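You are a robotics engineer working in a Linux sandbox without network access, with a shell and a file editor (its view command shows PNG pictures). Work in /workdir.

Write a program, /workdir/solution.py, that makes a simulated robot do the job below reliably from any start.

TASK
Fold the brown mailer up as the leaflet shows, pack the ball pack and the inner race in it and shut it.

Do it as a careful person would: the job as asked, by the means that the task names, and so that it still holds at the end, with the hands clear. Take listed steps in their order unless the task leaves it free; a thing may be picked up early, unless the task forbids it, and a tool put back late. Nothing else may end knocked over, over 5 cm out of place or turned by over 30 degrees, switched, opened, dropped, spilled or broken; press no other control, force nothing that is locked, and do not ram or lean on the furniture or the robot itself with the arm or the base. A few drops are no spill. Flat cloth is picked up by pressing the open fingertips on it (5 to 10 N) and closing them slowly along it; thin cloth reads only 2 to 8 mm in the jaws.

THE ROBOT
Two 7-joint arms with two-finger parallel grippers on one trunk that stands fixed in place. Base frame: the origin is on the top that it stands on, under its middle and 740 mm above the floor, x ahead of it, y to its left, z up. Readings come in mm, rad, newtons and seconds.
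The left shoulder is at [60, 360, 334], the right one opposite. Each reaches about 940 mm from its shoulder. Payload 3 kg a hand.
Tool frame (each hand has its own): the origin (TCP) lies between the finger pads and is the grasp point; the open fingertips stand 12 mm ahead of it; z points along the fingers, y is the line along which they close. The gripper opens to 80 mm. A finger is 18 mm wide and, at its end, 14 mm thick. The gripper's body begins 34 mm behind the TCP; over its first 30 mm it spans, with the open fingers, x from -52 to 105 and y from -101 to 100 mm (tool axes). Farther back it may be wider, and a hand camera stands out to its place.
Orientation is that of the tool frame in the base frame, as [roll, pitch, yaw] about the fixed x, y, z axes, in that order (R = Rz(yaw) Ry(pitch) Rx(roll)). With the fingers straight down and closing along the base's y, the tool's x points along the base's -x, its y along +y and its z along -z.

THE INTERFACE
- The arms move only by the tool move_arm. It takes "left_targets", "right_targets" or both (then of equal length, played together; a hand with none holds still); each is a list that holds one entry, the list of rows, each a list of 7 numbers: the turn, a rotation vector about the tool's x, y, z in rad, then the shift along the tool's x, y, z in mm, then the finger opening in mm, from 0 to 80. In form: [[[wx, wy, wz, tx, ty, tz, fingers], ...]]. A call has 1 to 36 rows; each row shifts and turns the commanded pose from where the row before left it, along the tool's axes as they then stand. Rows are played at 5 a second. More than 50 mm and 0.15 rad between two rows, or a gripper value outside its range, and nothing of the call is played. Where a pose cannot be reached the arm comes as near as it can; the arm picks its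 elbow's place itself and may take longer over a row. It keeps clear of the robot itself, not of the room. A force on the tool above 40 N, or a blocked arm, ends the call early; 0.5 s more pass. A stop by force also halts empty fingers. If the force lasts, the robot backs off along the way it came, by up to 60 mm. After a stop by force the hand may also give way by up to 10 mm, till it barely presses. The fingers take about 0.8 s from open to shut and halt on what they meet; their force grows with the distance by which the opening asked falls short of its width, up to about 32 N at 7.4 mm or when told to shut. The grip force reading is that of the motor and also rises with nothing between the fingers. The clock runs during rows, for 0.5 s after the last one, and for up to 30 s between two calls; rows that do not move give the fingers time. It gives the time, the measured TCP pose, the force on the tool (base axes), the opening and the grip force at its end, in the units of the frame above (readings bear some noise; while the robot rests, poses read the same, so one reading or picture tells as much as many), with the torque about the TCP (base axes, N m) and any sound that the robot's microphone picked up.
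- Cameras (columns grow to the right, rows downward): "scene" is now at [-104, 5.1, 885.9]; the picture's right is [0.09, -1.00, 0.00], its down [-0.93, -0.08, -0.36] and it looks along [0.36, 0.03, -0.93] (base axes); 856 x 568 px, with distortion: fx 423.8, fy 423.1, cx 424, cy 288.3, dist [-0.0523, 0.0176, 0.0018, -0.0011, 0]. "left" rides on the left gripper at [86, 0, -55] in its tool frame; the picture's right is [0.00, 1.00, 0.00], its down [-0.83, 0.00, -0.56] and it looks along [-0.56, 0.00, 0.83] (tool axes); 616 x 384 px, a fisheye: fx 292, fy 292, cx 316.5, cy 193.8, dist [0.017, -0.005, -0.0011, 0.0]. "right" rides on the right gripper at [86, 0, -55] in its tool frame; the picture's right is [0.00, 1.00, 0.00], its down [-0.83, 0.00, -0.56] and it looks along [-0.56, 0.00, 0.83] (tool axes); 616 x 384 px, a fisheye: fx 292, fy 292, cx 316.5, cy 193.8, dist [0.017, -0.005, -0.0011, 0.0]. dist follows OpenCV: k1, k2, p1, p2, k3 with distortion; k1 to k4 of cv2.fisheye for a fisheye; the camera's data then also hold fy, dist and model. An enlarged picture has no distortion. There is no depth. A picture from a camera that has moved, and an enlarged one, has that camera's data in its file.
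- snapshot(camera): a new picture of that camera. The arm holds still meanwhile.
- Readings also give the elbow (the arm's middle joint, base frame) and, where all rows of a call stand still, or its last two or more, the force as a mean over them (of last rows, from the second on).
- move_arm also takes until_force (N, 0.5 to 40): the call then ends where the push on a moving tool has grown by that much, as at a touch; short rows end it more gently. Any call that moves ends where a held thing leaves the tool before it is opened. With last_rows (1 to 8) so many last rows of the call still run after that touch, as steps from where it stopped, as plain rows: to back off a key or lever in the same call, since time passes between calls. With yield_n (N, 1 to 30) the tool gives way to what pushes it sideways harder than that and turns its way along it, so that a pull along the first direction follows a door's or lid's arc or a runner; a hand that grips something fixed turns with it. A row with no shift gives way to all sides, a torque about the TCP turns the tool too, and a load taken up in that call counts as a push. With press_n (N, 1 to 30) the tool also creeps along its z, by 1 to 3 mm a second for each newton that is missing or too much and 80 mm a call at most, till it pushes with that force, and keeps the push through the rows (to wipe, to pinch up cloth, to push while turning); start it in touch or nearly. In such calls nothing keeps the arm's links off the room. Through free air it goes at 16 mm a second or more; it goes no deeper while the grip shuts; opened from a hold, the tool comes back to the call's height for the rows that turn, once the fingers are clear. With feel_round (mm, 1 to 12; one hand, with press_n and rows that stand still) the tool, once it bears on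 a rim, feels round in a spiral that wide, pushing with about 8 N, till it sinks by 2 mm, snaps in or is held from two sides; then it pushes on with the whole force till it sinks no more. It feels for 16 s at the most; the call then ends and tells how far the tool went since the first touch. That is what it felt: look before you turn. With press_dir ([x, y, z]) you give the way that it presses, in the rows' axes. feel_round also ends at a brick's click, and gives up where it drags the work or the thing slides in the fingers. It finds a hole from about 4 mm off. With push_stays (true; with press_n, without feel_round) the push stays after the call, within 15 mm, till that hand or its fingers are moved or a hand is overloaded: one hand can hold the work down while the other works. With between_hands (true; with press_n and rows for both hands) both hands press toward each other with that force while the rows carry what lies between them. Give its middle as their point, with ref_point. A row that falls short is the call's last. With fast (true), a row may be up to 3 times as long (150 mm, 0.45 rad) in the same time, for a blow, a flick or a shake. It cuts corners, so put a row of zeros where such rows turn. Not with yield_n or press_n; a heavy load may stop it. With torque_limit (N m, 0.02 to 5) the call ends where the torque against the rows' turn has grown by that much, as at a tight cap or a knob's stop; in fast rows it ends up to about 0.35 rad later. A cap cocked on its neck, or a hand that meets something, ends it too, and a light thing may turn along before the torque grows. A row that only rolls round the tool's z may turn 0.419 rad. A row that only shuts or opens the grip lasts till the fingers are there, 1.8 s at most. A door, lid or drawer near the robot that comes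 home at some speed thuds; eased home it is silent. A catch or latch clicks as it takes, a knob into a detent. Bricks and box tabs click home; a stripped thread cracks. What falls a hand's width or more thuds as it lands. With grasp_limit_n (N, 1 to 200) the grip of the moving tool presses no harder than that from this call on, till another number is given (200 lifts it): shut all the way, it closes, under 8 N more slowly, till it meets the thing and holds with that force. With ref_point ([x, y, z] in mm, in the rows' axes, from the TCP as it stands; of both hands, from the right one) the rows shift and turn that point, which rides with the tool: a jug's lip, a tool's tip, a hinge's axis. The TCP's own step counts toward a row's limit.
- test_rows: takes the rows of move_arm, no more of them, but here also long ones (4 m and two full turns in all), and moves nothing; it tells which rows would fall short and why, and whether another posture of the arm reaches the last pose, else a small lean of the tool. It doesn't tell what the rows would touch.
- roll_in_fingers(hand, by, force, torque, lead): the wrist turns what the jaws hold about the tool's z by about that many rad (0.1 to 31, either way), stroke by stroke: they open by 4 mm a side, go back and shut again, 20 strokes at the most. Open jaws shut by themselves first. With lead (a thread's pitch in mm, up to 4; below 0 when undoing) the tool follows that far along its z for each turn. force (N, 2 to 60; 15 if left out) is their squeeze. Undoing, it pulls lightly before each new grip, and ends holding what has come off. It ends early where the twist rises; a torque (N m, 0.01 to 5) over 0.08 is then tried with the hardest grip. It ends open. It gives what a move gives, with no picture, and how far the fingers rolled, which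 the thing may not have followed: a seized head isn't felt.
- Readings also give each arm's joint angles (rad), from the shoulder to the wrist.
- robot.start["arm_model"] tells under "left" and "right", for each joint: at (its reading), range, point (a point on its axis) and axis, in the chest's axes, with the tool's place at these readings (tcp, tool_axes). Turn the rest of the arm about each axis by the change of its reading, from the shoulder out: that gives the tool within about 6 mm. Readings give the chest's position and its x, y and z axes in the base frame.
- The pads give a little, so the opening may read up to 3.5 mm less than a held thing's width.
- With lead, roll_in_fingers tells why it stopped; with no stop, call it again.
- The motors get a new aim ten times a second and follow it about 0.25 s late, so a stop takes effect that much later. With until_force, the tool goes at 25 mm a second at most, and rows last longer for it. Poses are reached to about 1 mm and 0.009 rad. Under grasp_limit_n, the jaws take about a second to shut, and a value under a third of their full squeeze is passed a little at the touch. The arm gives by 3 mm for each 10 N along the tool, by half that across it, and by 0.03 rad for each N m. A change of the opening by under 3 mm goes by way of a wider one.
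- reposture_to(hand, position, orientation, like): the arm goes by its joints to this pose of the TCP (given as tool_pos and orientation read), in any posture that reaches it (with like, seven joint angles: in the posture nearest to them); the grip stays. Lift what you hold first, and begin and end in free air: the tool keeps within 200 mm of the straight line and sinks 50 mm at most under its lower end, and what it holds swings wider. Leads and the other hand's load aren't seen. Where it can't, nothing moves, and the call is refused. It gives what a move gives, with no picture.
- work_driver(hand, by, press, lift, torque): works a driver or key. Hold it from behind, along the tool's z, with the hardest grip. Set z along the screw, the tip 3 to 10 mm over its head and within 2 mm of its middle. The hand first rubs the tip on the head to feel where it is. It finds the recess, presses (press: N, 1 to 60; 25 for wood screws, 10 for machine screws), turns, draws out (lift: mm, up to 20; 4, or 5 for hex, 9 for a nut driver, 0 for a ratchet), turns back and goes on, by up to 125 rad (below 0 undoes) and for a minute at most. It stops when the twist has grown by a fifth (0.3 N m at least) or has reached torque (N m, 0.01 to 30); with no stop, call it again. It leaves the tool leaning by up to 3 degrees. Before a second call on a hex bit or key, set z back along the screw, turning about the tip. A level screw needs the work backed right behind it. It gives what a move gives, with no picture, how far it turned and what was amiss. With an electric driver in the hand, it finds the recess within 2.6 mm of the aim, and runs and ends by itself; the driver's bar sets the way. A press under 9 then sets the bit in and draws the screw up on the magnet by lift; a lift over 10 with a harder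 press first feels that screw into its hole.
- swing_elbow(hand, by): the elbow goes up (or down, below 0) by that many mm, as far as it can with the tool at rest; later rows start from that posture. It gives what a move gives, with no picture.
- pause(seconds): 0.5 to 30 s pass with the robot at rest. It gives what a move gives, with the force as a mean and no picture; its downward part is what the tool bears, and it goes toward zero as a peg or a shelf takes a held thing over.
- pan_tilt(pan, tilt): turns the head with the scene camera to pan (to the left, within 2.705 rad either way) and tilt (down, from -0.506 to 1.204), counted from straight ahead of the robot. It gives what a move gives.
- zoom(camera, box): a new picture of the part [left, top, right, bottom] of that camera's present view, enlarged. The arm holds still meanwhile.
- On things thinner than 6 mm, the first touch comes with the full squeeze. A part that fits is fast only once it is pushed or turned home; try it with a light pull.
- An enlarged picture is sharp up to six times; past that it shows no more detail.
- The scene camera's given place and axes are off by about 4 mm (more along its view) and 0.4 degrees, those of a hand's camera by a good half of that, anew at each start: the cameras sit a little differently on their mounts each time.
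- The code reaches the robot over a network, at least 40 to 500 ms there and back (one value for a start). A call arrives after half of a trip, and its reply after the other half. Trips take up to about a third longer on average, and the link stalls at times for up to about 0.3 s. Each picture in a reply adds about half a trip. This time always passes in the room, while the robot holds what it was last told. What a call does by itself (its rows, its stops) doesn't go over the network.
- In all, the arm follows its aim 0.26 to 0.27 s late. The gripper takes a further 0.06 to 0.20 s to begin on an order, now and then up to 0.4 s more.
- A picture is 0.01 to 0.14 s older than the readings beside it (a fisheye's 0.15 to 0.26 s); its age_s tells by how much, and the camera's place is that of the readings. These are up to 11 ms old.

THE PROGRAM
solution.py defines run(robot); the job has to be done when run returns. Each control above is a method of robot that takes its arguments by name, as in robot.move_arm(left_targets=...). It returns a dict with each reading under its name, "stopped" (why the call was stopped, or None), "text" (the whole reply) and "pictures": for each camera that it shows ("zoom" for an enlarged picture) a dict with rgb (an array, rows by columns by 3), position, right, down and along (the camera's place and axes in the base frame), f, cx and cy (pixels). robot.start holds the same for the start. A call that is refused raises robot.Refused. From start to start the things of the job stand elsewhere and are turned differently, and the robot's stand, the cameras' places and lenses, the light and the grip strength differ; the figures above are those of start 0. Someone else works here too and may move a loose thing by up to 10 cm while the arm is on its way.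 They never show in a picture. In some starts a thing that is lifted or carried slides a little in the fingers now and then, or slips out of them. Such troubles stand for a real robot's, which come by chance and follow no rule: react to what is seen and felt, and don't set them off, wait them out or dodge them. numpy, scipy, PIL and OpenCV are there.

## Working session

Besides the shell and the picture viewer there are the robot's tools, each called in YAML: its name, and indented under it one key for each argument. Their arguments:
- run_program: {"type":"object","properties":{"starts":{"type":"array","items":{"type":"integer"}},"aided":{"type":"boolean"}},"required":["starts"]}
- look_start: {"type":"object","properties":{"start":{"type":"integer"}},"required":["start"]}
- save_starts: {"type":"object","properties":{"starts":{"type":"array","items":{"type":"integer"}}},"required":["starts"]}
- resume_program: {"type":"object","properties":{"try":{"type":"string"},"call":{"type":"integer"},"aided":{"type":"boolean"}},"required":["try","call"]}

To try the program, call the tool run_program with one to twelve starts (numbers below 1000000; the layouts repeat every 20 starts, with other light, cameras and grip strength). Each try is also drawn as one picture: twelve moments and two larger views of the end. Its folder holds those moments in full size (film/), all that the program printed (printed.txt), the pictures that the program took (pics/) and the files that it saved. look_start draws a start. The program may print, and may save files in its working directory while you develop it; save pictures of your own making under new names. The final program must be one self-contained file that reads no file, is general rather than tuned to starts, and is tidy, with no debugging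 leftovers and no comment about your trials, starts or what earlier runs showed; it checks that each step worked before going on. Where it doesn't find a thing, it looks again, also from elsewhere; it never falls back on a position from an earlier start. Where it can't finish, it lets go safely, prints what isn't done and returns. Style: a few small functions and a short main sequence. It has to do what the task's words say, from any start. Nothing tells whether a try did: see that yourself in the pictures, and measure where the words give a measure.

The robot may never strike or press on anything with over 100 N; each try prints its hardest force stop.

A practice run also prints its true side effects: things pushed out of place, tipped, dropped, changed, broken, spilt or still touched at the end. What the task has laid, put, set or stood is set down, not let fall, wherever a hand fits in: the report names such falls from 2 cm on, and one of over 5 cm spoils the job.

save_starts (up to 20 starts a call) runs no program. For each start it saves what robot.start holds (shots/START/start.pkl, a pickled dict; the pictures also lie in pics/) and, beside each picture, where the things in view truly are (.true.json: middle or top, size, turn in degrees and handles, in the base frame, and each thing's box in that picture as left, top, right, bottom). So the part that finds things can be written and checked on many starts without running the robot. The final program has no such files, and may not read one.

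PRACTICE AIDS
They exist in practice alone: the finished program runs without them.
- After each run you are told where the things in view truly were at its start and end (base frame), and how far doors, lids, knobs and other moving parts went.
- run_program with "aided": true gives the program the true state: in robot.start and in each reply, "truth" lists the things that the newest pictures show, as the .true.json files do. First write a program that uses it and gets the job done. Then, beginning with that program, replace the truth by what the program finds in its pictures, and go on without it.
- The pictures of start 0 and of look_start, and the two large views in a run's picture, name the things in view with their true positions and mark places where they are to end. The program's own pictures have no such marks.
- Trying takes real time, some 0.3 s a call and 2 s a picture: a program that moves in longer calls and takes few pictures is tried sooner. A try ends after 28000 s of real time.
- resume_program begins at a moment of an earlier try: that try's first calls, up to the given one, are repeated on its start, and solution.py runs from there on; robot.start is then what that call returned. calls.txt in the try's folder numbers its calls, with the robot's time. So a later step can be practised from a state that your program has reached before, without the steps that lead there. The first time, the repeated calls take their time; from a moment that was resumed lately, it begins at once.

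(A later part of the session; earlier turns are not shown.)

```bash
cd /workdir/dev; cat vision.py eyes.py main.py build.py
```

```text
from core import *


def project(picture, points):
    """Where points of the base frame lie in a picture."""
    x, y, z = np.moveaxis((points - vec(*picture["position"])) @ np.transpose([picture[a] for a in ("right", "down", "along")]), -1, 0)
    k = picture.get("dist", np.zeros(5))
    if picture.get("model") == "fisheye":
        r = np.hypot(x, y) + 1e-9
        t = np.arctan2(r, z)
        u, v = np.stack([x, y]) * t / r * np.polyval([*k[::-1], 1], t * t)
    else:
        x, y = x / z, y / z
        r2 = x * x + y * y
        gain = 1 + k[0] * r2 + k[1] * r2 ** 2
        u, v = x * gain + 2 * k[2] * x * y + k[3] * (r2 + 2 * x * x), y * gain + k[2] * (r2 + 2 * y * y) + 2 * k[3] * x * y
    return np.stack([u * picture["f"] + picture["cx"], v * picture.get("fy", picture["f"]) + picture["cy"]], -1)


def grid(xs, ys, z=0):
    return np.stack(np.meshgrid(xs, ys, [z], indexing="ij"), -1)[:, :, 0]


def top_view(picture, image, points):
    """What an image of the picture shows at a grid of points."""
    return cv2.remap(np.float32(image), np.float32(project(picture, points)), None, cv2.INTER_LINEAR)


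def mirrored(half):
    return half + [(x, -y) for x, y in half[::-1]]


def slab(outline, *heights):
    """Points round the rim of a flat solid."""
    sides = zip(outline, np.roll(outline, -1, 0))
    rim = np.vstack([np.linspace(a, b, 1 + int(np.linalg.norm(b - a) / 9), endpoint=False) for a, b in sides])
    return np.array([(*p, z) for z in heights for p in rim])


def card_panels():
    """name: (parent, the way it juts out, its crease's distance that way, outline). x points from the front wall to the lid."""
    panels = {"base": (None, X, 0, mirrored([(-56.5, 93), (56.5, 93)])),
              "front": ("base", -X, 56.5, mirrored([(-56.5, 90), (-122.5, 90)])),
              "back": ("base", X, 56.5, mirrored([(56.5, 90), (121.5, 90)])),
              "lid": ("back", X, 121.5, mirrored([(121.5, 82.5), (232, 82.5)])),
              "tuck": ("lid", X, 232, mirrored([(232, 77.5), (271, 77.5), (281, 74.5), (288, 68), (291, 58)]))}
    ear = [(60, 89.5), (60, 143), (104, 143), (119, 118), (120, 89.5)]
    sides = {"front ear": ("front", 89.5, [(-x, y) for x, y in ear]), "back ear": ("back", 89.5, ear),
             "outer": ("base", 93, [(-58.5, 93), (-58.5, 158), (58.5, 158), (58.5, 93)]),
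             "top": ("outer", 158, [(-56, 158), (-56, 165), (56, 165), (56, 158)]),
             "inner": ("top", 165, [(-54, 165), (-51.5, 230), (51.5, 230), (54, 165)]),
             "wing": ("lid", 82.5, [(125, 82.5), (127, 97), (135, 111), (150, 126), (171, 138), (206, 138), (227, 82.5)])}
    for side in NAME:
        for name, (parent, crease, outline) in sides.items():
            panels[name, side] = (parent if parent in panels else (parent, side), side * Y, crease, [(x, side * y) for x, y in outline])
    return {name: (*panel[:3], slab(panel[3], -1.5, 1.5)) for name, panel in panels.items()}


PANELS = card_panels()
SPRINGY = {"front": 10, "back": 15, "lid": 6, "tuck": 15, ("wing", LEFT): 15, ("wing", RIGHT): 15}


def card_solids(box, folds):
    """The corners of each panel, in the base frame; folds gives the creases' angles."""
    frames, solids = {None: (box.at + 1.5 * Z, box.axes)}, []
    for name, (parent, way, crease, outline) in PANELS.items():
        origin, axes = frames[parent]
        turn = axes @ rot(np.cross(way, Z), folds[name]) if folds.get(name) else axes
        frames[name] = origin + (axes - turn) @ way * crease, turn
        solids.append(frames[name][0] + outline @ turn.T)
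    return solids


def balanced(picture):
    """The picture's colours, with the grey table as 1, 1, 1."""
    table = top_view(picture, picture["rgb"], grid(range(60, 380, 8), range(-480, 480, 8))).reshape(-1, 3)
    table = table[table.min(1) > 8]
    table = table[table.sum(1) < np.percentile(table.sum(1), 45)]
    return cv2.GaussianBlur(picture["rgb"].astype(np.float32), (0, 0), 0.7) / np.median(table, 0)


def warmth(picture):
    red, _, blue = np.moveaxis(balanced(picture), 2, 0)
    return (red - blue) / (red + blue + 0.2)


def brown(picture):
    """1 where the picture is brown, -1 where it is not."""
    return np.clip((warmth(picture) - 0.13) / 0.06, -1, 1)


def silhouette(picture, solids):
    shape = np.zeros(picture["rgb"].shape[:2], np.uint8)
    for solid in solids:
        cv2.fillConvexPoly(shape, cv2.convexHull(np.round(16 * project(picture, solid)).astype(np.int32)), 255, cv2.LINE_AA, 4)
    return shape


def distances(marks):
    """How many pixels each point lies outside the part where the marks are over zero."""
    fine = np.uint8(cv2.resize(np.float32(marks), None, fx=3, fy=3) > 0)
    outside, inside = (cv2.distanceTransform(part, cv2.DIST_L2, 5) for part in (1 - fine, fine))
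    return cv2.resize(outside - inside, marks.shape[::-1], interpolation=cv2.INTER_AREA) / 3


def sample(image, pixels, beyond=50):
    return map_coordinates(image, pixels.T[::-1], float, order=1, cval=beyond)


def match_rims(marks, views, spreads):
    """The changes v, of about the given spreads, that lay the rims of views(v), pairs of picture and solids, on the rims of the marks."""
    fields, count = [distances(part) for part in marks], len(spreads)
    spreads = np.hstack([spreads, [0.7] * len(marks)])

    def misses(v):
        parts = zip(fields, views(v[:count]), rims, v[count:])
        return np.hstack([sample(field, project(picture, np.vstack(solids)[rim])) + blur for field, (picture, solids), rim, blur in parts])

    v = 0 * spreads
    for width in 16, 6, 2, 1.2:
        rims = [sample(cv2.blur(silhouette(picture, solids), (5, 5)), project(picture, np.vstack(solids)), 255) < 200 for picture, solids in views(v[:count])]
        v = least_squares(lambda v: np.hstack([width * np.tanh(misses(v) / width), v / spreads]), v, x_scale=spreads, ftol=1e-3, max_nfev=12).x
    return v[:count], np.mean(abs(misses(v)) < 2)


def moved(place, v):
    return Place(*place.at[:2] + v[:2], place.heading + v[2])


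def remounted(picture, v):
    """The picture with its camera shifted (mm) and turned (degrees) along its own axes."""
    axes = np.transpose([picture[a] for a in ("right", "down", "along")])
    right, down, along = (axes @ rot(v[3:], 1)).T
    return {**picture, "position": picture["position"] + axes @ v[:3], "right": right, "down": down, "along": along}


def square(place, span, cell, z=0):
    return place.at + grid(*[np.arange(-span, span + 1, cell)] * 2, z)


def search(picture, marks, solids_at, near, turns, span, cell):
    """The place on the table, within span of near, where a thing covers the marks best."""
    points = square(near, span, cell)
    seen, found = top_view(picture, marks, points), []
    for turn in turns:
        shape = top_view(picture, silhouette(picture, solids_at(near.turned(turn))) / 255, points)
        _, score, _, spot = cv2.minMaxLoc(cv2.filter2D(seen, -1, shape, borderType=cv2.BORDER_CONSTANT))
        found.append((score * (1 - abs(turn) / 2000), *points[spot[::-1]][:2], near.heading + turn))
    return Place(*max(found)[1:])


def find_card(picture, folds, box):
    """How many brown pixels the card covers, the share of its rim that agrees, its place and its folds, with the springy ones measured."""
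    def state(v):
        return moved(box, v), {**folds, **{name: folds[name] + by for name, by in zip(free, v[3:])}}

    marks, free = brown(picture), [name for name in SPRINGY if name in folds]
    for turns in range(-180, 180, 12), range(-15, 16, 3):
        box = search(picture, marks, lambda place: card_solids(place, folds), box, turns, 390, 6)
    v, share = match_rims([marks], lambda v: [(picture, card_solids(*state(v)))], [30, 30, 15] + [SPRINGY[name] for name in free])
    return np.sum(marks * silhouette(picture, card_solids(*state(v)))) / 255, share, *state(v)


def calibrate(scene, hand_pictures, box):
    """How the scene camera and the hand's camera sit on their mounts, from pictures of the flat blank."""
    def views(v):
        solids = card_solids(moved(box, v), {})
        return [(remounted(scene, v[3:9]), solids)] + [(remounted(picture, v[9:]), solids) for picture in hand_pictures]

    v, _ = match_rims([brown(picture) for picture in (scene, *hand_pictures)], views, [30, 30, 15] + 2 * [3, 3, 4, 0.3, 0.3, 0.3])
    return v[3:9], v[9:]


def find_edge(pictures):
    """The x of the table's front edge, where the brightness steps along a straight line."""
    points, steps = grid(np.arange(330, 480), np.arange(-400, 400, 3)), 0
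    for picture in pictures:
        light = top_view(picture, np.log(balanced(picture).mean(2) + 0.1), points)
        clear = cv2.erode(np.uint8(top_view(picture, brown(picture), points) < 0), np.ones((5, 5)))
        steps += (np.clip(np.gradient(light, axis=0), -0.08, 0.08) * clear).sum(1)
    return points[np.argmax(np.convolve(steps, np.ones(3), "same")), 0, 0]


def open_table(points):
    """Which points lie on the table, clear of the mast and of the arms' feet."""
    x, y, _ = np.moveaxis(points, -1, 0)
    return (x > -30) & (x < 450) & (abs(y) < 515) & (np.hypot(x, y) > 90) & (np.hypot(x - 45, abs(y) - 360) > 125)


def lens_field(picture):
    """The pixels that are well inside a fisheye's round field."""
    rows, columns = np.indices(picture["rgb"].shape[:2])
    return np.hypot(columns - picture["cx"], rows - picture["cy"]) < (picture["f"] if picture.get("model") == "fisheye" else np.inf)


def find_race(picture, near, span):
    """How clearly a dark hole in a grey ring shows within span of near, and its place."""
    points = square(near, span, 1.5, 20)
    light = top_view(picture, np.log(balanced(picture).mean(2) + 0.1), points)
    tinted = top_view(picture, abs(warmth(picture)) > 0.15, points)
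    x, y = np.mgrid[-21:22:1.5, -21:22:1.5]
    radius, sector = np.hypot(x, y), np.floor(np.arctan2(y, x) / np.pi * 4) % 8

    def mean(image, part):
        return cv2.filter2D(image, -1, part / part.sum(), borderType=cv2.BORDER_CONSTANT)

    ring = np.min([mean(light - tinted, (abs(radius - 15) < 4) & (sector == k)) for k in range(8)], 0)
    hole = np.max([mean(light, (radius < 7.5) & (sector // 2 == k)) for k in range(4)], 0)
    in_view = mean(top_view(picture, lens_field(picture), points), radius < 21) > 0.99
    _, score, _, spot = cv2.minMaxLoc((ring - hole) * in_view * open_table(points))
    return score, Place(*points[spot[::-1]][:2], 0)


def find_pack(picture, near, span):
    """How clearly the blue carton with its white label shows within span of near, and its place."""
    def solids(place):
        return [place.at + slab(mirrored([(-27, 19), (27, 19)]), 0, 19) @ place.axes.T]

    blue, points = np.clip((-warmth(picture) - 0.2) / 0.08, -1, 1), square(near, span, 3, 15)
    _, area, _, spot = cv2.minMaxLoc(cv2.blur(top_view(picture, blue > 0, points), (15, 15)) * open_table(points))
    pack = Place(*points[spot[::-1]][:2], 0)
    if area < 0.2:
        return 0, pack
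    around = silhouette(picture, [square(pack, 48, 96, 15).reshape(-1, 3)]) > 0
    white = np.minimum(balanced(picture).min(2) - 1.7, -brown(picture))
    marks = np.where(around, np.clip(np.maximum(blue, white), -1, 1), -1)
    pack = search(picture, marks, solids, pack, range(-90, 90, 15), 60, 2)
    v, share = match_rims([marks], lambda v: [(picture, solids(moved(pack, v)))], [10, 10, 15])
    return share, moved(pack, v)
from vision import *

RACE, PACK = "inner race", "ball pack"
FINDERS = {RACE: find_race, PACK: find_pack}
OUTLOOKS = [(LEFT, 350, 310, 340), (RIGHT, 350, -310, 340), (RIGHT, 280, -40, 430), (LEFT, 330, 170, 400), (RIGHT, 330, -170, 400)]


class Eyes:
    """Keeps what has been seen: how the cameras sit, the card's place and folds, and the items' places."""

    def __init__(self, arms):
        self.arms, self.robot, self.mounts, self.overview = arms, arms.robot, {}, None
        self.box, self.folds, self.seen, self.items = Place(250, 0, 180), {}, {}, {}

    def corrected(self, camera, picture):
        return remounted(picture, self.mounts.get(camera, np.zeros(6)))

    def scene(self):
        corners = project(self.overview, grid((40 if self.folds else -60, 700), (-330, 330)).reshape(-1, 3))
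        corners = np.clip(corners, 0, self.overview["rgb"].shape[1::-1]).astype(int)
        reply = self.robot.zoom(camera="scene", box=[*corners.min(0).tolist(), *corners.max(0).tolist()])
        return self.corrected("scene", reply["pictures"]["zoom"])

    def from_hand(self, hand):
        self.robot.pause(seconds=0.5)
        return self.corrected(NAME[hand], self.robot.snapshot(camera=NAME[hand])["pictures"][NAME[hand]])

    def from_above(self, hand, x, y, z, azimuth=0):
        axes = lean(azimuth, 36)
        self.arms.prepare(hand, (vec(x, y, z) - axes @ vec(86, 0, -55), axes))
        return self.from_hand(hand)

    def views(self, near, by_hand=False):
        """The scene camera's picture, then pictures that the hands take, the nearest first."""
        if not by_hand:
            yield self.scene()
        for hand, *where in sorted(OUTLOOKS, key=lambda outlook: np.hypot(*(outlook[1:3] - near.at[:2]))):
            picture = self.from_above(hand, *where)
            self.arms.rest(hand)
            yield picture

    def survey(self):
        """Finds the flat blank, and by it how the cameras sit; then the table's edge."""
        self.robot.pan_tilt(pan=0, tilt=1.15)
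        self.overview, self.mounts = self.robot.snapshot(camera="scene")["pictures"]["scene"], {}
        blank, scene = self.card(), self.scene()
        closer = [self.from_above(RIGHT, *where) for where in ((320, -200, 340), (300, 70, 340), (320, 0, 360, 180))]
        self.arms.rest(RIGHT)
        self.mounts["scene"], self.mounts["right"] = calibrate(scene, closer, blank)
        self.arms.edge = find_edge([self.corrected("scene", scene)] + [self.corrected("right", picture) for picture in closer])

    def card(self, *changes, by_hand=False):
        """The card's place. Of the changes to its folds, the one that it shows is kept."""
        choices = [{**self.folds, **change} for change in changes or [{}]]
        for picture in self.views(self.box, by_hand):
            fits = [(*find_card(picture, folds, self.box), folds) for folds in choices]
            _, share, *state = max(fits, key=lambda fit: fit[0])
            if share > 0.65:
                self.box, self.seen, self.folds = state
                return self.box
        raise Failed("the mailer is not to be seen")

    def item(self, name):
        middle = Place(200, 0, 0)
        for picture in self.views(self.items.get(name, middle)):
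            score, place = FINDERS[name](picture, middle, 540)
            if score > 0.75:
                self.items[name] = place
                return place
        raise Failed(f"the {name} is not to be seen")

    def item_below(self, hand, name):
        """The item's place as the hand over it sees it, or else as it was last seen."""
        score, place = FINDERS[name](self.from_hand(hand), self.items[name], 140)
        if score > 0.75:
            self.items[name] = place
        return self.items[name]
from job import *

# Each step looks first. It returns True where nothing is left to do, and else acts, to be called again.


def survey(arms, eyes):
    arms.rest(LEFT, RIGHT)
    eyes.survey()
    return True


def item_aside(arms, eyes, name):
    item = eyes.item(name)
    if abs(item.at[1]) > 325:
        return True
    park(arms, eyes, name, *choose_grip(arms, name, item), 345)


def front_wall_up(arms, eyes):
    """Walks the flat blank forward till its front wall juts out over the table's edge, and raises that."""
    box = eyes.card({}, {"front": 53})
    if eyes.seen.get("front", 0) > 35:
        return True
    askew, short = box.turned(180).heading, arms.edge - 130 - box.point(68, 0, 0)[0]
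    beyond = np.clip((np.degrees(short / 99) - abs(askew)) / 2, 0, 24)
    if short < 18 and abs(askew) < 9:
        raise_front_wall(arms, box)
    else:
        nudge(arms, box, LEFT if askew > 0 else RIGHT, abs(askew) + (beyond if beyond > 5 else 2 * beyond))


def blank_round(arms, eyes):
    """Turns the blank round by its front wall, so that the lid juts out in turn."""
    box, x = eyes.card(), arms.edge - 80
    if abs(box.heading) < 12:
        return True
    end = np.interp(arms.edge, [350, 400, 450], [265, 294, 320])
    goals = Place(x, 0, 170), Place(x, -30, 135), Place(x, -70, 90), Place(x - 10, -30, 45), Place(end, 0, 12), Place(end, 285 - 0.8 * end, 0)
    goals = [goal for goal in goals if goal.heading < box.heading % 360]
    grip_front_wall(arms, eyes, RIGHT, 42, -10, *goals)
    leave_at(arms, eyes, RIGHT, *goals)


def back_wall_up(arms, eyes):
    box = eyes.card({"back": 5}, {"back": 45}, {"back": 90, ("back ear", LEFT): -35, ("back ear", RIGHT): -35})
    if eyes.seen["back"] > 82:
        return True
    raise_back_wall(arms, box)


def at_side(arms, eyes, hand, offset, tilt, work):
    """One hand holds the box by its front wall, with a side over the table's edge, while the other works there."""
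    station, home = Place(arms.edge - 48, 15 * hand, -28 * hand), Place(min(arms.edge - 52, 335), 0, 0)
    grip_front_wall(arms, eyes, -hand, offset, tilt, station, home)
    slide(arms, eyes, -hand, station)
    work(arms, hand, station)
    arms.rest(hand)
    leave_at(arms, eyes, -hand, home)


def ears_in(arms, eyes, hand):
    front, back = ("front ear", hand), ("back ear", hand)
    eyes.card(*[{front: a, back: b} for a in (0, 84) for b in (-35, 84)], by_hand=True)
    if min(eyes.folds[front], eyes.folds[back]) > 0:
        return True
    eyes.card()
    at_side(arms, eyes, hand, 25, 10, fold_ears)


def side_locked(arms, eyes, hand):
    outer, top, inner = ("outer", hand), ("top", hand), ("inner", hand)
    eyes.card({outer: 0, top: 0, inner: 0}, {outer: 45, top: 0, inner: 0}, {outer: 51, top: 38, inner: 65},
              {outer: 90, top: 82, inner: 98, "front": 88})
    if eyes.folds[outer] < 90:
        arms.clicks = 0
    if arms.clicks >= 2:
        return True
    at_side(arms, eyes, hand, 64, -10, partial(lock_side, gather_side if eyes.folds[top] else roll_side))


def item_in(arms, eyes, name, other):
    box, item = eyes.card(), eyes.item(name)
    if np.all(abs(box.local(item.at)[:2]) < (FRONT, SIDE)):
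        return True
    azimuth, pitch = choose_grip(arms, name, item)
    if pitch > 25:
        park(arms, eyes, name, azimuth, pitch, 250)
    else:
        lay_in(arms, eyes, name, azimuth, pitch, -27 * np.sign(box.local(eyes.items[other].at)[1]))


def wing_in(arms, eyes, hand):
    eyes.card({("wing", hand): 0}, {("wing", hand): 93})
    if eyes.seen["wing", hand] > 82:
        return True
    at_side(arms, eyes, hand, 8, -10, fold_wing)


def box_sideways(arms, eyes):
    if abs(eyes.card().heading - 115) < 12:
        return True
    goal = Place(min(arms.edge - 55, 320), 0, 115)
    grip_front_wall(arms, eyes, RIGHT, 8, -10, goal)
    leave_at(arms, eyes, RIGHT, goal)


def tuck_creased(arms, eyes):
    crease_tuck(arms, RIGHT, eyes.card())
    return True


def lid_shut(arms, eyes):
    box = eyes.card({"lid": 0, "tuck": 35}, {"lid": 50, "tuck": 65}, {"lid": 90, "tuck": 88})
    if eyes.seen["lid"] > 85:
        return True
    shut_lid(arms, RIGHT, box, np.clip(eyes.seen["lid"], 0, 60) * (eyes.folds["lid"] > 0))


STEPS = [("find the mailer", survey),
         ("move the inner race aside", item_aside, RACE),
         ("move the ball pack aside", item_aside, PACK),
         ("raise the front wall", front_wall_up),
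         ("turn the blank round", blank_round),
         ("raise the back wall", back_wall_up),
         ("fold the left ears in", ears_in, LEFT),
         ("fold the right ears in", ears_in, RIGHT),
         ("lock the left side wall", side_locked, LEFT),
         ("lock the right side wall", side_locked, RIGHT),
         ("pack the inner race", item_in, RACE, PACK),
         ("pack the ball pack", item_in, PACK, RACE),
         ("fold the right wing", wing_in, RIGHT),
         ("fold the left wing", wing_in, LEFT),
         ("turn the box", box_sideways),
         ("crease the tuck", tuck_creased),
         ("shut the lid", lid_shut)]


def achieve(arms, eyes, what, step, *arguments):
    """Calls a step till it finds nothing left to do. Returns whether it came to that."""
    for _ in range(10):
        try:
            if step(arms, eyes, *arguments):
                return True
        except (Failed, arms.robot.Refused) as trouble:
            print(f"{what}: {trouble}")
            withdraw(arms)
    return False


def run(robot):
    arms = Arms(robot)
    eyes = Eyes(arms)
    for done, step in enumerate(STEPS):
        if not achieve(arms, eyes, *step):
            print("Not done:", "; ".join(what for what, *_ in STEPS[done:]))
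            return
    print("The mailer is folded, packed and shut.")
"""build.py [spy [extra.py]] : writes ../solution.py"""
import re,sys
parts=[re.sub(r'^from \w+ import \*\n+','',open(f'/workdir/dev/{n}.py').read(),flags=re.M) for n in ('core','vision','eyes','job','main')]
text='\n\n'.join(parts)
if len(sys.argv)>1:
    text+='\n\nimport sys; sys.path.insert(0,"/workdir/dev")\nimport spy\n'
    for extra in sys.argv[2:]: text+=open(extra).read()+'\n'
    text+='run=spy.wrap(globals())\n'
open('/workdir/solution.py','w').write(text); print(len(text.split('\n')),'lines')
```

```bash
cd /workdir/dev; cat x3.py; cat g21.py; cat spy.py; cat lg.sh; cat g15.py; cat looks.py; cat v8.py; cat starts.py; ls
```

```text
def run(robot):
    arms=Arms(robot); eyes=Eyes(arms); arms.rest(LEFT,RIGHT)
    eyes.folds={'front':53,'back':90}; eyes.seen={'front':48}
    send=arms.send; read=arms.read
    arms.read=lambda h,w: 2.7 if w=='finger_gap' else read(h,w)
    def send2(tracks,options):
        t0=arms.reading['time']; r=send(tracks,options)
        if len(tracks)==2:
            h=[k for k in tracks if k not in arms.holding][0]; q=read(h,'joint angles'); qo=read(-h,'joint angles')
            (m,ra),(mo,ro)=arms.chain[h].balls(q[None]),arms.chain[-h].balls(qo[None])
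            d=np.linalg.norm(m[0][:,None]-mo[0],axis=2)-ra[:,None]-ro; k=np.unravel_index(d.argmin(),d.shape)
            spy.log('  Q',arms.aim[h][0].round(),'%.1f'%(arms.reading['time']-t0-0.2*len(tracks[h])),q.round(2).tolist(),qo.round(2).tolist(),'gap %.0f %d %d'%(d.min(),*k),'cell %.0f'%(538-abs(m[0][:,1])-ra).min())
        return r
    arms.send=send2
    for edge,hand in (350,LEFT),(349,LEFT),(351,LEFT),(350,RIGHT),(400,LEFT):
        arms.edge=edge; eyes.box=Place(min(edge-52,335)+6,0,0); spy.log('  Q == ',edge,hand)
        def work(a,h,b):
            right_back_wall(a,h,b); roll_side(a,h,b); a.go(h,straddle(h,b,62,130,0,40),straddle(h,b,180,210,0,40))
        try: at_side(arms,eyes,hand,64,-10,work)
        except (Failed,robot.Refused) as e: print(e); return
from main import *
from ghost import Ghost,Track
import ghost,sys
np.set_printoptions(precision=2,suppress=True,linewidth=220)
Track.quiet=True
def trace(ch,q,poses,others):
    q=q[None]; out={}; qs=[]
    for a,b in zip(poses,poses[1:]):
        for pose in between(a,b,40,0.2):
            q,miss=ch.follow(q,pose,3)
            for k,v in ch.gaps(q,others).items(): out[k]=min(out.get(k,999),v.min())
        qs.append((np.linalg.norm(b[0][1]*ch.hand-0)+1000*(b[0][2]>60),q[0]))
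    return {k:int(v) for k,v in out.items() if v<60},qs
for edge in 350,400:
  for offset,tilt in (64,-10),(25,10),(8,-10):
    G=Ghost(); arms=Arms(G); arms.edge=edge; arms.rest(LEFT,RIGHT); eyes=Eyes(arms)
    eyes.folds={'front':53,'back':90}; eyes.seen={'front':48 if offset>8 else 88}; eyes.box=Place(min(edge-52,335)+6,0,0)
    got=[]
    def prep(h,*poses): got.extend(poses); raise Failed
    arms.prepare=prep
    try: at_side(arms,eyes,LEFT,offset,tilt,None)
    except Failed: pass
    ch=arms.chain[RIGHT]; others=*arms.chain[LEFT].balls(arms.read(LEFT,'joint angles')[None]),edge
    best,room=arms.plan(RIGHT,got); print('==',edge,offset,'chosen',best,room)
    k=np.argmin([abs(Rotation.from_matrix(p[1]@got[0][1].T).as_rotvec()[2]+0.49) for p in got])
    for q3 in -0.4,-0.2,0,0.2,0.4,0.6,0.8:
        seed=best.copy(); seed[0]+=seed[2]-q3; seed[2]=q3
        q=ch.follow(seed[None],got[0],20)[0][0]; g,qs=trace(ch,q,got,others); st=qs[k-1][1]
        print(q[:3],g,'station',st,'wrist y',ch.balls(st[None])[0][0,5:10,1].round())
import sys,os,traceback,json,time
import numpy as np
import lib
np.set_printoptions(precision=1,suppress=True,linewidth=200)
SH={'front wall':'F','back wall':'B','lid':'L','tuck':'T','tuck flap':'T','front ear':'fe','back ear':'be','outer wall':'o','wall top':'t','inner wall':'i','lid wing':'w'}
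def brief(r):
    if not r.get('truth'): return ''
    T=lib.truth(r); out=[]
    for n,t in T.items():
        if 'now' in t and abs(t['now'])>=2.5:
            w=n.split(); out.append((w[0][0]+SH.get(' '.join(w[1:]),n) if w[0] in('left','right') else SH.get(n,n))+'%.0f'%t['now'])
    b=T.get('base')
    return ' '.join(out)+(' @%.0f,%.0f,%.0f y%.0f t%.0f'%(*b['centre'],b['yaw']%360,b['tilt']) if b else '')
def log(*a):
    with open('log.txt','a') as o: print(*a,file=o)
SKIP=('go','send','fingers','prepare','rest','run','achieve','<module>','<lambda>','<listcomp>','<genexpr>','<dictcomp>','touch_down','press')
def stack(file): return [x for x in traceback.extract_stack() if x.filename==file and x.name not in SKIP]
class Spy:
    chunk=0
    def __init__(s,robot,file): s.r=robot; s.start=robot.start; s.n=0; s.k=0; s.Refused=robot.Refused; s.file=file; s.last=s.moved=robot.start
    def __getattr__(s,name):
        f=getattr(s.r,name)
        if name=='test_rows': return f
        def call(**kw):
            keys=[k for k in kw if k.endswith('_targets')]
            if name=='move_arm' and s.chunk and len(kw[keys[0]][0])>s.chunk and 'until_force' not in kw:
                for i in range(0,len(kw[keys[0]][0]),s.chunk):
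                    r=call(**{**kw,**{k:[kw[k][0][i:i+s.chunk]] for k in keys}})
                    if r['stopped']: break
                return r
            st=stack(s.file)
            try: r=f(**kw)
            except s.Refused as e: log('REFUSED',name,st[-1].name if st else '',e); raise
            s.n+=1; s.last=r
            if 'left_joint angles' in r: s.moved=r
            hs=[h for h in ('left','right') if h+'_targets' in kw or kw.get('hand')==h]
            t=' '.join('%s p%s F%s g%.1f %s'%(h[0],np.round(r[h+'_tool_pos'],1).tolist(),str(np.round(r[h+'_force']).astype(int).tolist())+('T%.2f'%np.linalg.norm(r[h+'_wrist_torque']) if np.linalg.norm(r.get(h+'_wrist_torque',0))>0.15 else ''),r[h+'_finger_gap'],np.round(r[h+'_joint angles'],1).tolist() if name!='move_arm' else '') for h in hs).replace(', ',',')
            if name=='move_arm':
                for h in hs:
                    if r[h+'_gripper_force']>1.5: t+=' G%.0f'%r[h+'_gripper_force']
            txt=r.get('text','') or ''
            snd=[l[:200] for l in txt.split('\n') if l.strip() and not l.startswith(('time','left_','right_','chest','head pan','stopped','truth','{','[',' ','left joints','right joints','stops so far')) and name not in('snapshot','zoom')]
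            if name in('snapshot','zoom'):
                pic=r['pictures']['zoom' if name=='zoom' else kw['camera']]; s.k+=1; t='look%03d'%s.k
                lib.save(t+'.png',pic['rgb'])
                meta={k:(v.tolist() if hasattr(v,'tolist') else v) for k,v in pic.items() if k!='rgb'}
                meta.update(tag='/'.join(x.name for x in st),camera=kw['camera'],zoom=kw.get('box'),truth=r.get('truth'),state=s.state())
                json.dump(meta,open(t+'.json','w'))
            if name!='pause': log(s.n,'%.0f'%r.get('time',0),name[:4],'%s:%s'%(st[-1].name[:12],st[-1].lineno) if st else '',t,(r.get('stopped') or '')[:75],*snd,'|',brief(r))
            return r
        return call
    def state(s): return {}
def wrap(G):
    run,Eyes,achieve=G['run'],G['Eyes'],G['achieve']; file=achieve.__code__.co_filename
    card,item,below,survey=Eyes.card,Eyes.item,Eyes.item_below,Eyes.survey
    def nm(k): return k if isinstance(k,str) else ('l' if k[1]>0 else 'r')+k[0].replace(' ear','e').replace('front','f').replace('back','b')[:2]
    def card2(s,*ch,**k):
        b=card(s,*ch,**k); r=s.robot.last; e=''
        try:
            B=lib.fitbox(r,lib.PIV); e=np.r_[b.at[:2]-B.o[:2],(b.heading-np.degrees(np.arctan2(B.R[1,0],B.R[0,0])))%360-180]
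        except Exception: pass
        log('  CARD',b.at[:2],'%.1f'%b.heading,'err',e,'share %.2f'%getattr(s,'share',0),' '.join('%s%.0f'%(nm(k),v) for k,v in s.seen.items() if v)); return b
    def rep(s,name,p):
        t=lib.truth(s.robot.last).get(name) if s.robot.last.get('truth') else None
        log('  ITEM',name,p.at[:2],'%.0f'%p.heading,'err',t and (p.at-t['centre'])[:2],t and t['yaw']); return p
    def survey2(s):
        s.robot.state=lambda:dict(mounts={k:v.tolist() for k,v in s.mounts.items()},box=[*s.box.at[:2],s.box.heading],folds=repr(s.folds))
        survey(s); log('  SURVEY edge',s.arms.edge,s.mounts)
    Eyes.card=card2; Eyes.item=lambda s,n:rep(s,n,item(s,n)); Eyes.item_below=lambda s,h,n:rep(s,n,below(s,h,n)); Eyes.survey=survey2
    def achieve2(arms,eyes,what,*a):
        log('==',what); return achieve(arms,eyes,what,*a)
    G['achieve']=achieve2
    def pr(*a,**k): log('  PRINT',*a); print(*a,**k)
    G['print']=pr
    def run2(robot):
        spy=Spy(robot,file); run(spy)
    return run2
#!/bin/bash
# lg.sh [from] [to] : log of the newest run (Q=1 keeps joint angles)
d=${D:-$(ls -d /workdir/runs/* | tail -1)}; echo $d; sed -n "${1:-1},${2:-\$}p" $d/log.txt | { [ -n "$Q" ] && cat || sed 's/ \[[-0-9.,]*\]//'; } | sed 's/stopped in //; s/the force on the tool//; s/ move / /; s/  */ /g' | cut -c1-260
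"""dry run of all steps with made-up eyes"""
from main import *
import main, job, ghost, core, sys
from ghost import Ghost,Track
EDGE=float(sys.argv[1]); Track.quiet=len(sys.argv)<3
G=Ghost(); G.pan_tilt=lambda **k:0; ghost.EDGE=EDGE
class E(Eyes):
    n={}
    def scene(s): pass
    def from_hand(s,h): pass
    def survey(s):
        for w in ((320, -200, 340), (300, 70, 340), (320, 0, 360, 180)): s.from_above(RIGHT,*w)
        s.arms.rest(RIGHT); s.arms.edge=EDGE; s.box=Place(EDGE-62,0,183); list(s.views(s.box))
        s.items={RACE:Place(224,-289,0),PACK:Place(225,319,93)}
    def card(s,*ch,by_hand=False):
        G.thick=3
        if ch:
            key=str(ch); s.n[key]=s.n.get(key,0)+1; s.folds={**s.folds,**ch[0 if s.n[key]==1 else -1]}
            if len(ch)==4 and not by_hand and s.n[key]>1: s.arms.clicks=2
        s.seen=dict(s.folds); return s.box
    def item(s,n): return s.items[n]
    def item_below(s,h,n): G.thick=40; return s.items[n]
main.Eyes=E
mv=G.move_arm
def move(**k):
    if k.get('until_force')==8: k.pop('until_force')
    return mv(**k)
G.move_arm=move
cg=main.choose_grip
def cg2(a,n,i): r=cg(a,n,i); print(n,i.at.round(),np.round(r)); return r
main.choose_grip=cg2
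run(G); print(G.T.worst)
import glob,json,sys
from vision import *
import lib
def load(f):
    p=lib.load(f[:-5]); p['file']=f[len('/workdir/runs/'):-5]; p['T']=lib.truth(p) if p.get('truth') else {}; return p
def run_looks(d): return [load(f) for f in sorted(glob.glob(d+'/look*.json'))]
RUNS=sorted(glob.glob('/workdir/runs/05[01]_start*'))
def sheet(ims,cols,w,out='/workdir/pics/m.png'):
    ims=[cv2.resize(np.ascontiguousarray(i),(w,int(w*ims[0].shape[0]/ims[0].shape[1])),interpolation=cv2.INTER_AREA) for i in ims]
    ims+=[ims[0]*0]*(-len(ims)%cols); lib.save(out,np.vstack([np.hstack(ims[i:i+cols]) for i in range(0,len(ims),cols)]))
def true_box(p):
    B=lib.fitbox(p,lib.PIV); return Place(B.o[0],B.o[1],np.degrees(np.arctan2(B.R[1,0],B.R[0,0]))+180)
TN={'front wall':'front','back wall':'back','lid':'lid','tuck flap':'tuck'}
for n,s in (('left',1),('right',-1)):
    TN.update({n+' front ear':('front ear',s),n+' back ear':('back ear',s),n+' outer wall':('outer',s),n+' wall top':('top',s),n+' inner wall':('inner',s),n+' lid wing':('wing',s)})
def true_folds(p): return {TN[n]:t['now'] for n,t in p['T'].items() if n in TN}
def err(b,t): return np.r_[(b.at-t.at)[:2],(b.heading-t.heading+180)%360-180]
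np.set_printoptions(precision=1,suppress=True,linewidth=200)
_run_looks=run_looks
def run_looks(d):
    L=_run_looks(d); known={}
    for p in L:
        known.update({n:t for n,t in p['T'].items() if n in TN}); p['K']=dict(known)
    return L
def true_folds(p): return {TN[n]:t['now'] for n,t in p.get('K',p['T']).items() if n in TN}
from looks import *
from eyes import *
import sys
for d in sorted(glob.glob('/workdir/runs/%s_start*'%sys.argv[1])):
    for p in run_looks(d):
        if 'item_below' in p['tag']:
            for name in FINDERS:
                t=p['T'].get(name)
                if t and np.hypot(*(np.array(t['centre'])-p['position'])[:2])<150:
                    q=remounted(p,np.array(p['state']['mounts'].get(p['camera'],[0]*6),float))
                    s,pl=FINDERS[name](q,Place(*t['centre'][:2],0),140); s2,_=FINDERS[name](q,Place(t['centre'][0]+170,t['centre'][1],0),140) ; s3,_=FINDERS[name](q,Place(t['centre'][0]-170,t['centre'][1],0),140)
                    print(p['file'],name,'z%.0f'%p['position'][2],'%.2f'%s,(pl.at-t['centre'])[:2],'false %.2f %.2f'%(s2,s3))
import json
from core import *
S={}
for i in range(20):
    T={t['name']:t for t in json.load(open(f'/workdir/shots/{i}/pics/000_scene.true.json'))['things']}
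    for c in ('left','right'):
        for t in json.load(open(f'/workdir/shots/{i}/pics/000_{c}.true.json'))['things']: T.setdefault(t['name'],t)
    b=T['brown mailer']; S[i]=(Place(*b['centre'][:2],b['yaw']-90),T.get('ball pack'),T.get('inner race'))
if __name__=='__main__':
    for i,(b,p,r) in S.items():
        s=1 if b.heading>0 else -1
        print(i,b.at[:2],b.heading,'push',b.point(-60,180*s,0)[:2].round(),'pack',p and (p['centre'][:2],p['yaw']),p and b.local(vec(*p['centre']))[:2].round(),'race',r and r['centre'][:2],r and b.local(vec(*r['centre']))[:2].round())
MUJOCO_LOG.TXT
__pycache__
build.py
core.py
core_v6.py
drive.py
eyes.py
fitik.py
full.py
g1.py
g10.py
g11.py
g12.py
g13.py
g14.py
g15.py
g16.py
g17.py
g18.py
g19.py
g2.py
g20.py
g21.py
g3.py
g4.py
g5.py
g6.py
g7.py
g8.py
g9.py
ghost.py
hand.pkl
job.py
job_v1.py
job_v2.py
job_v3.py
job_v4.py
job_v5.py
job_v6.py
kin.py
lg.sh
lib.py
log.txt
looks.py
main.py
mont.py
ortho.py
post.py
r1.py
spy.py
stages.py
starts.py
t1.py
t2.py
t3.py
t4.py
t5.py
t6.py
t7.py
t8.py
twin.py
v1.py
v2.py
v3.py
v4.py
v5.py
v6.py
v7.py
v8.py
vision.py
vision_v1.py
vision_v2.py
x1.py
x2.py
x3.py
```

```bash
cd /workdir; ls runs | tail -30
```

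```text
050_start27
050_start32
050_start35
050_start70
051_start25
051_start28
051_start33
051_start38
051_start39
051_start41
051_start47
051_start52
052_start21
052_start24
052_start25
052_start30
052_start33
052_start41
053_start24
054_start17
055_start41
055_start44
055_start45
055_start48
055_start50
055_start52
055_start55
055_start57
056_start45
057_start45
```

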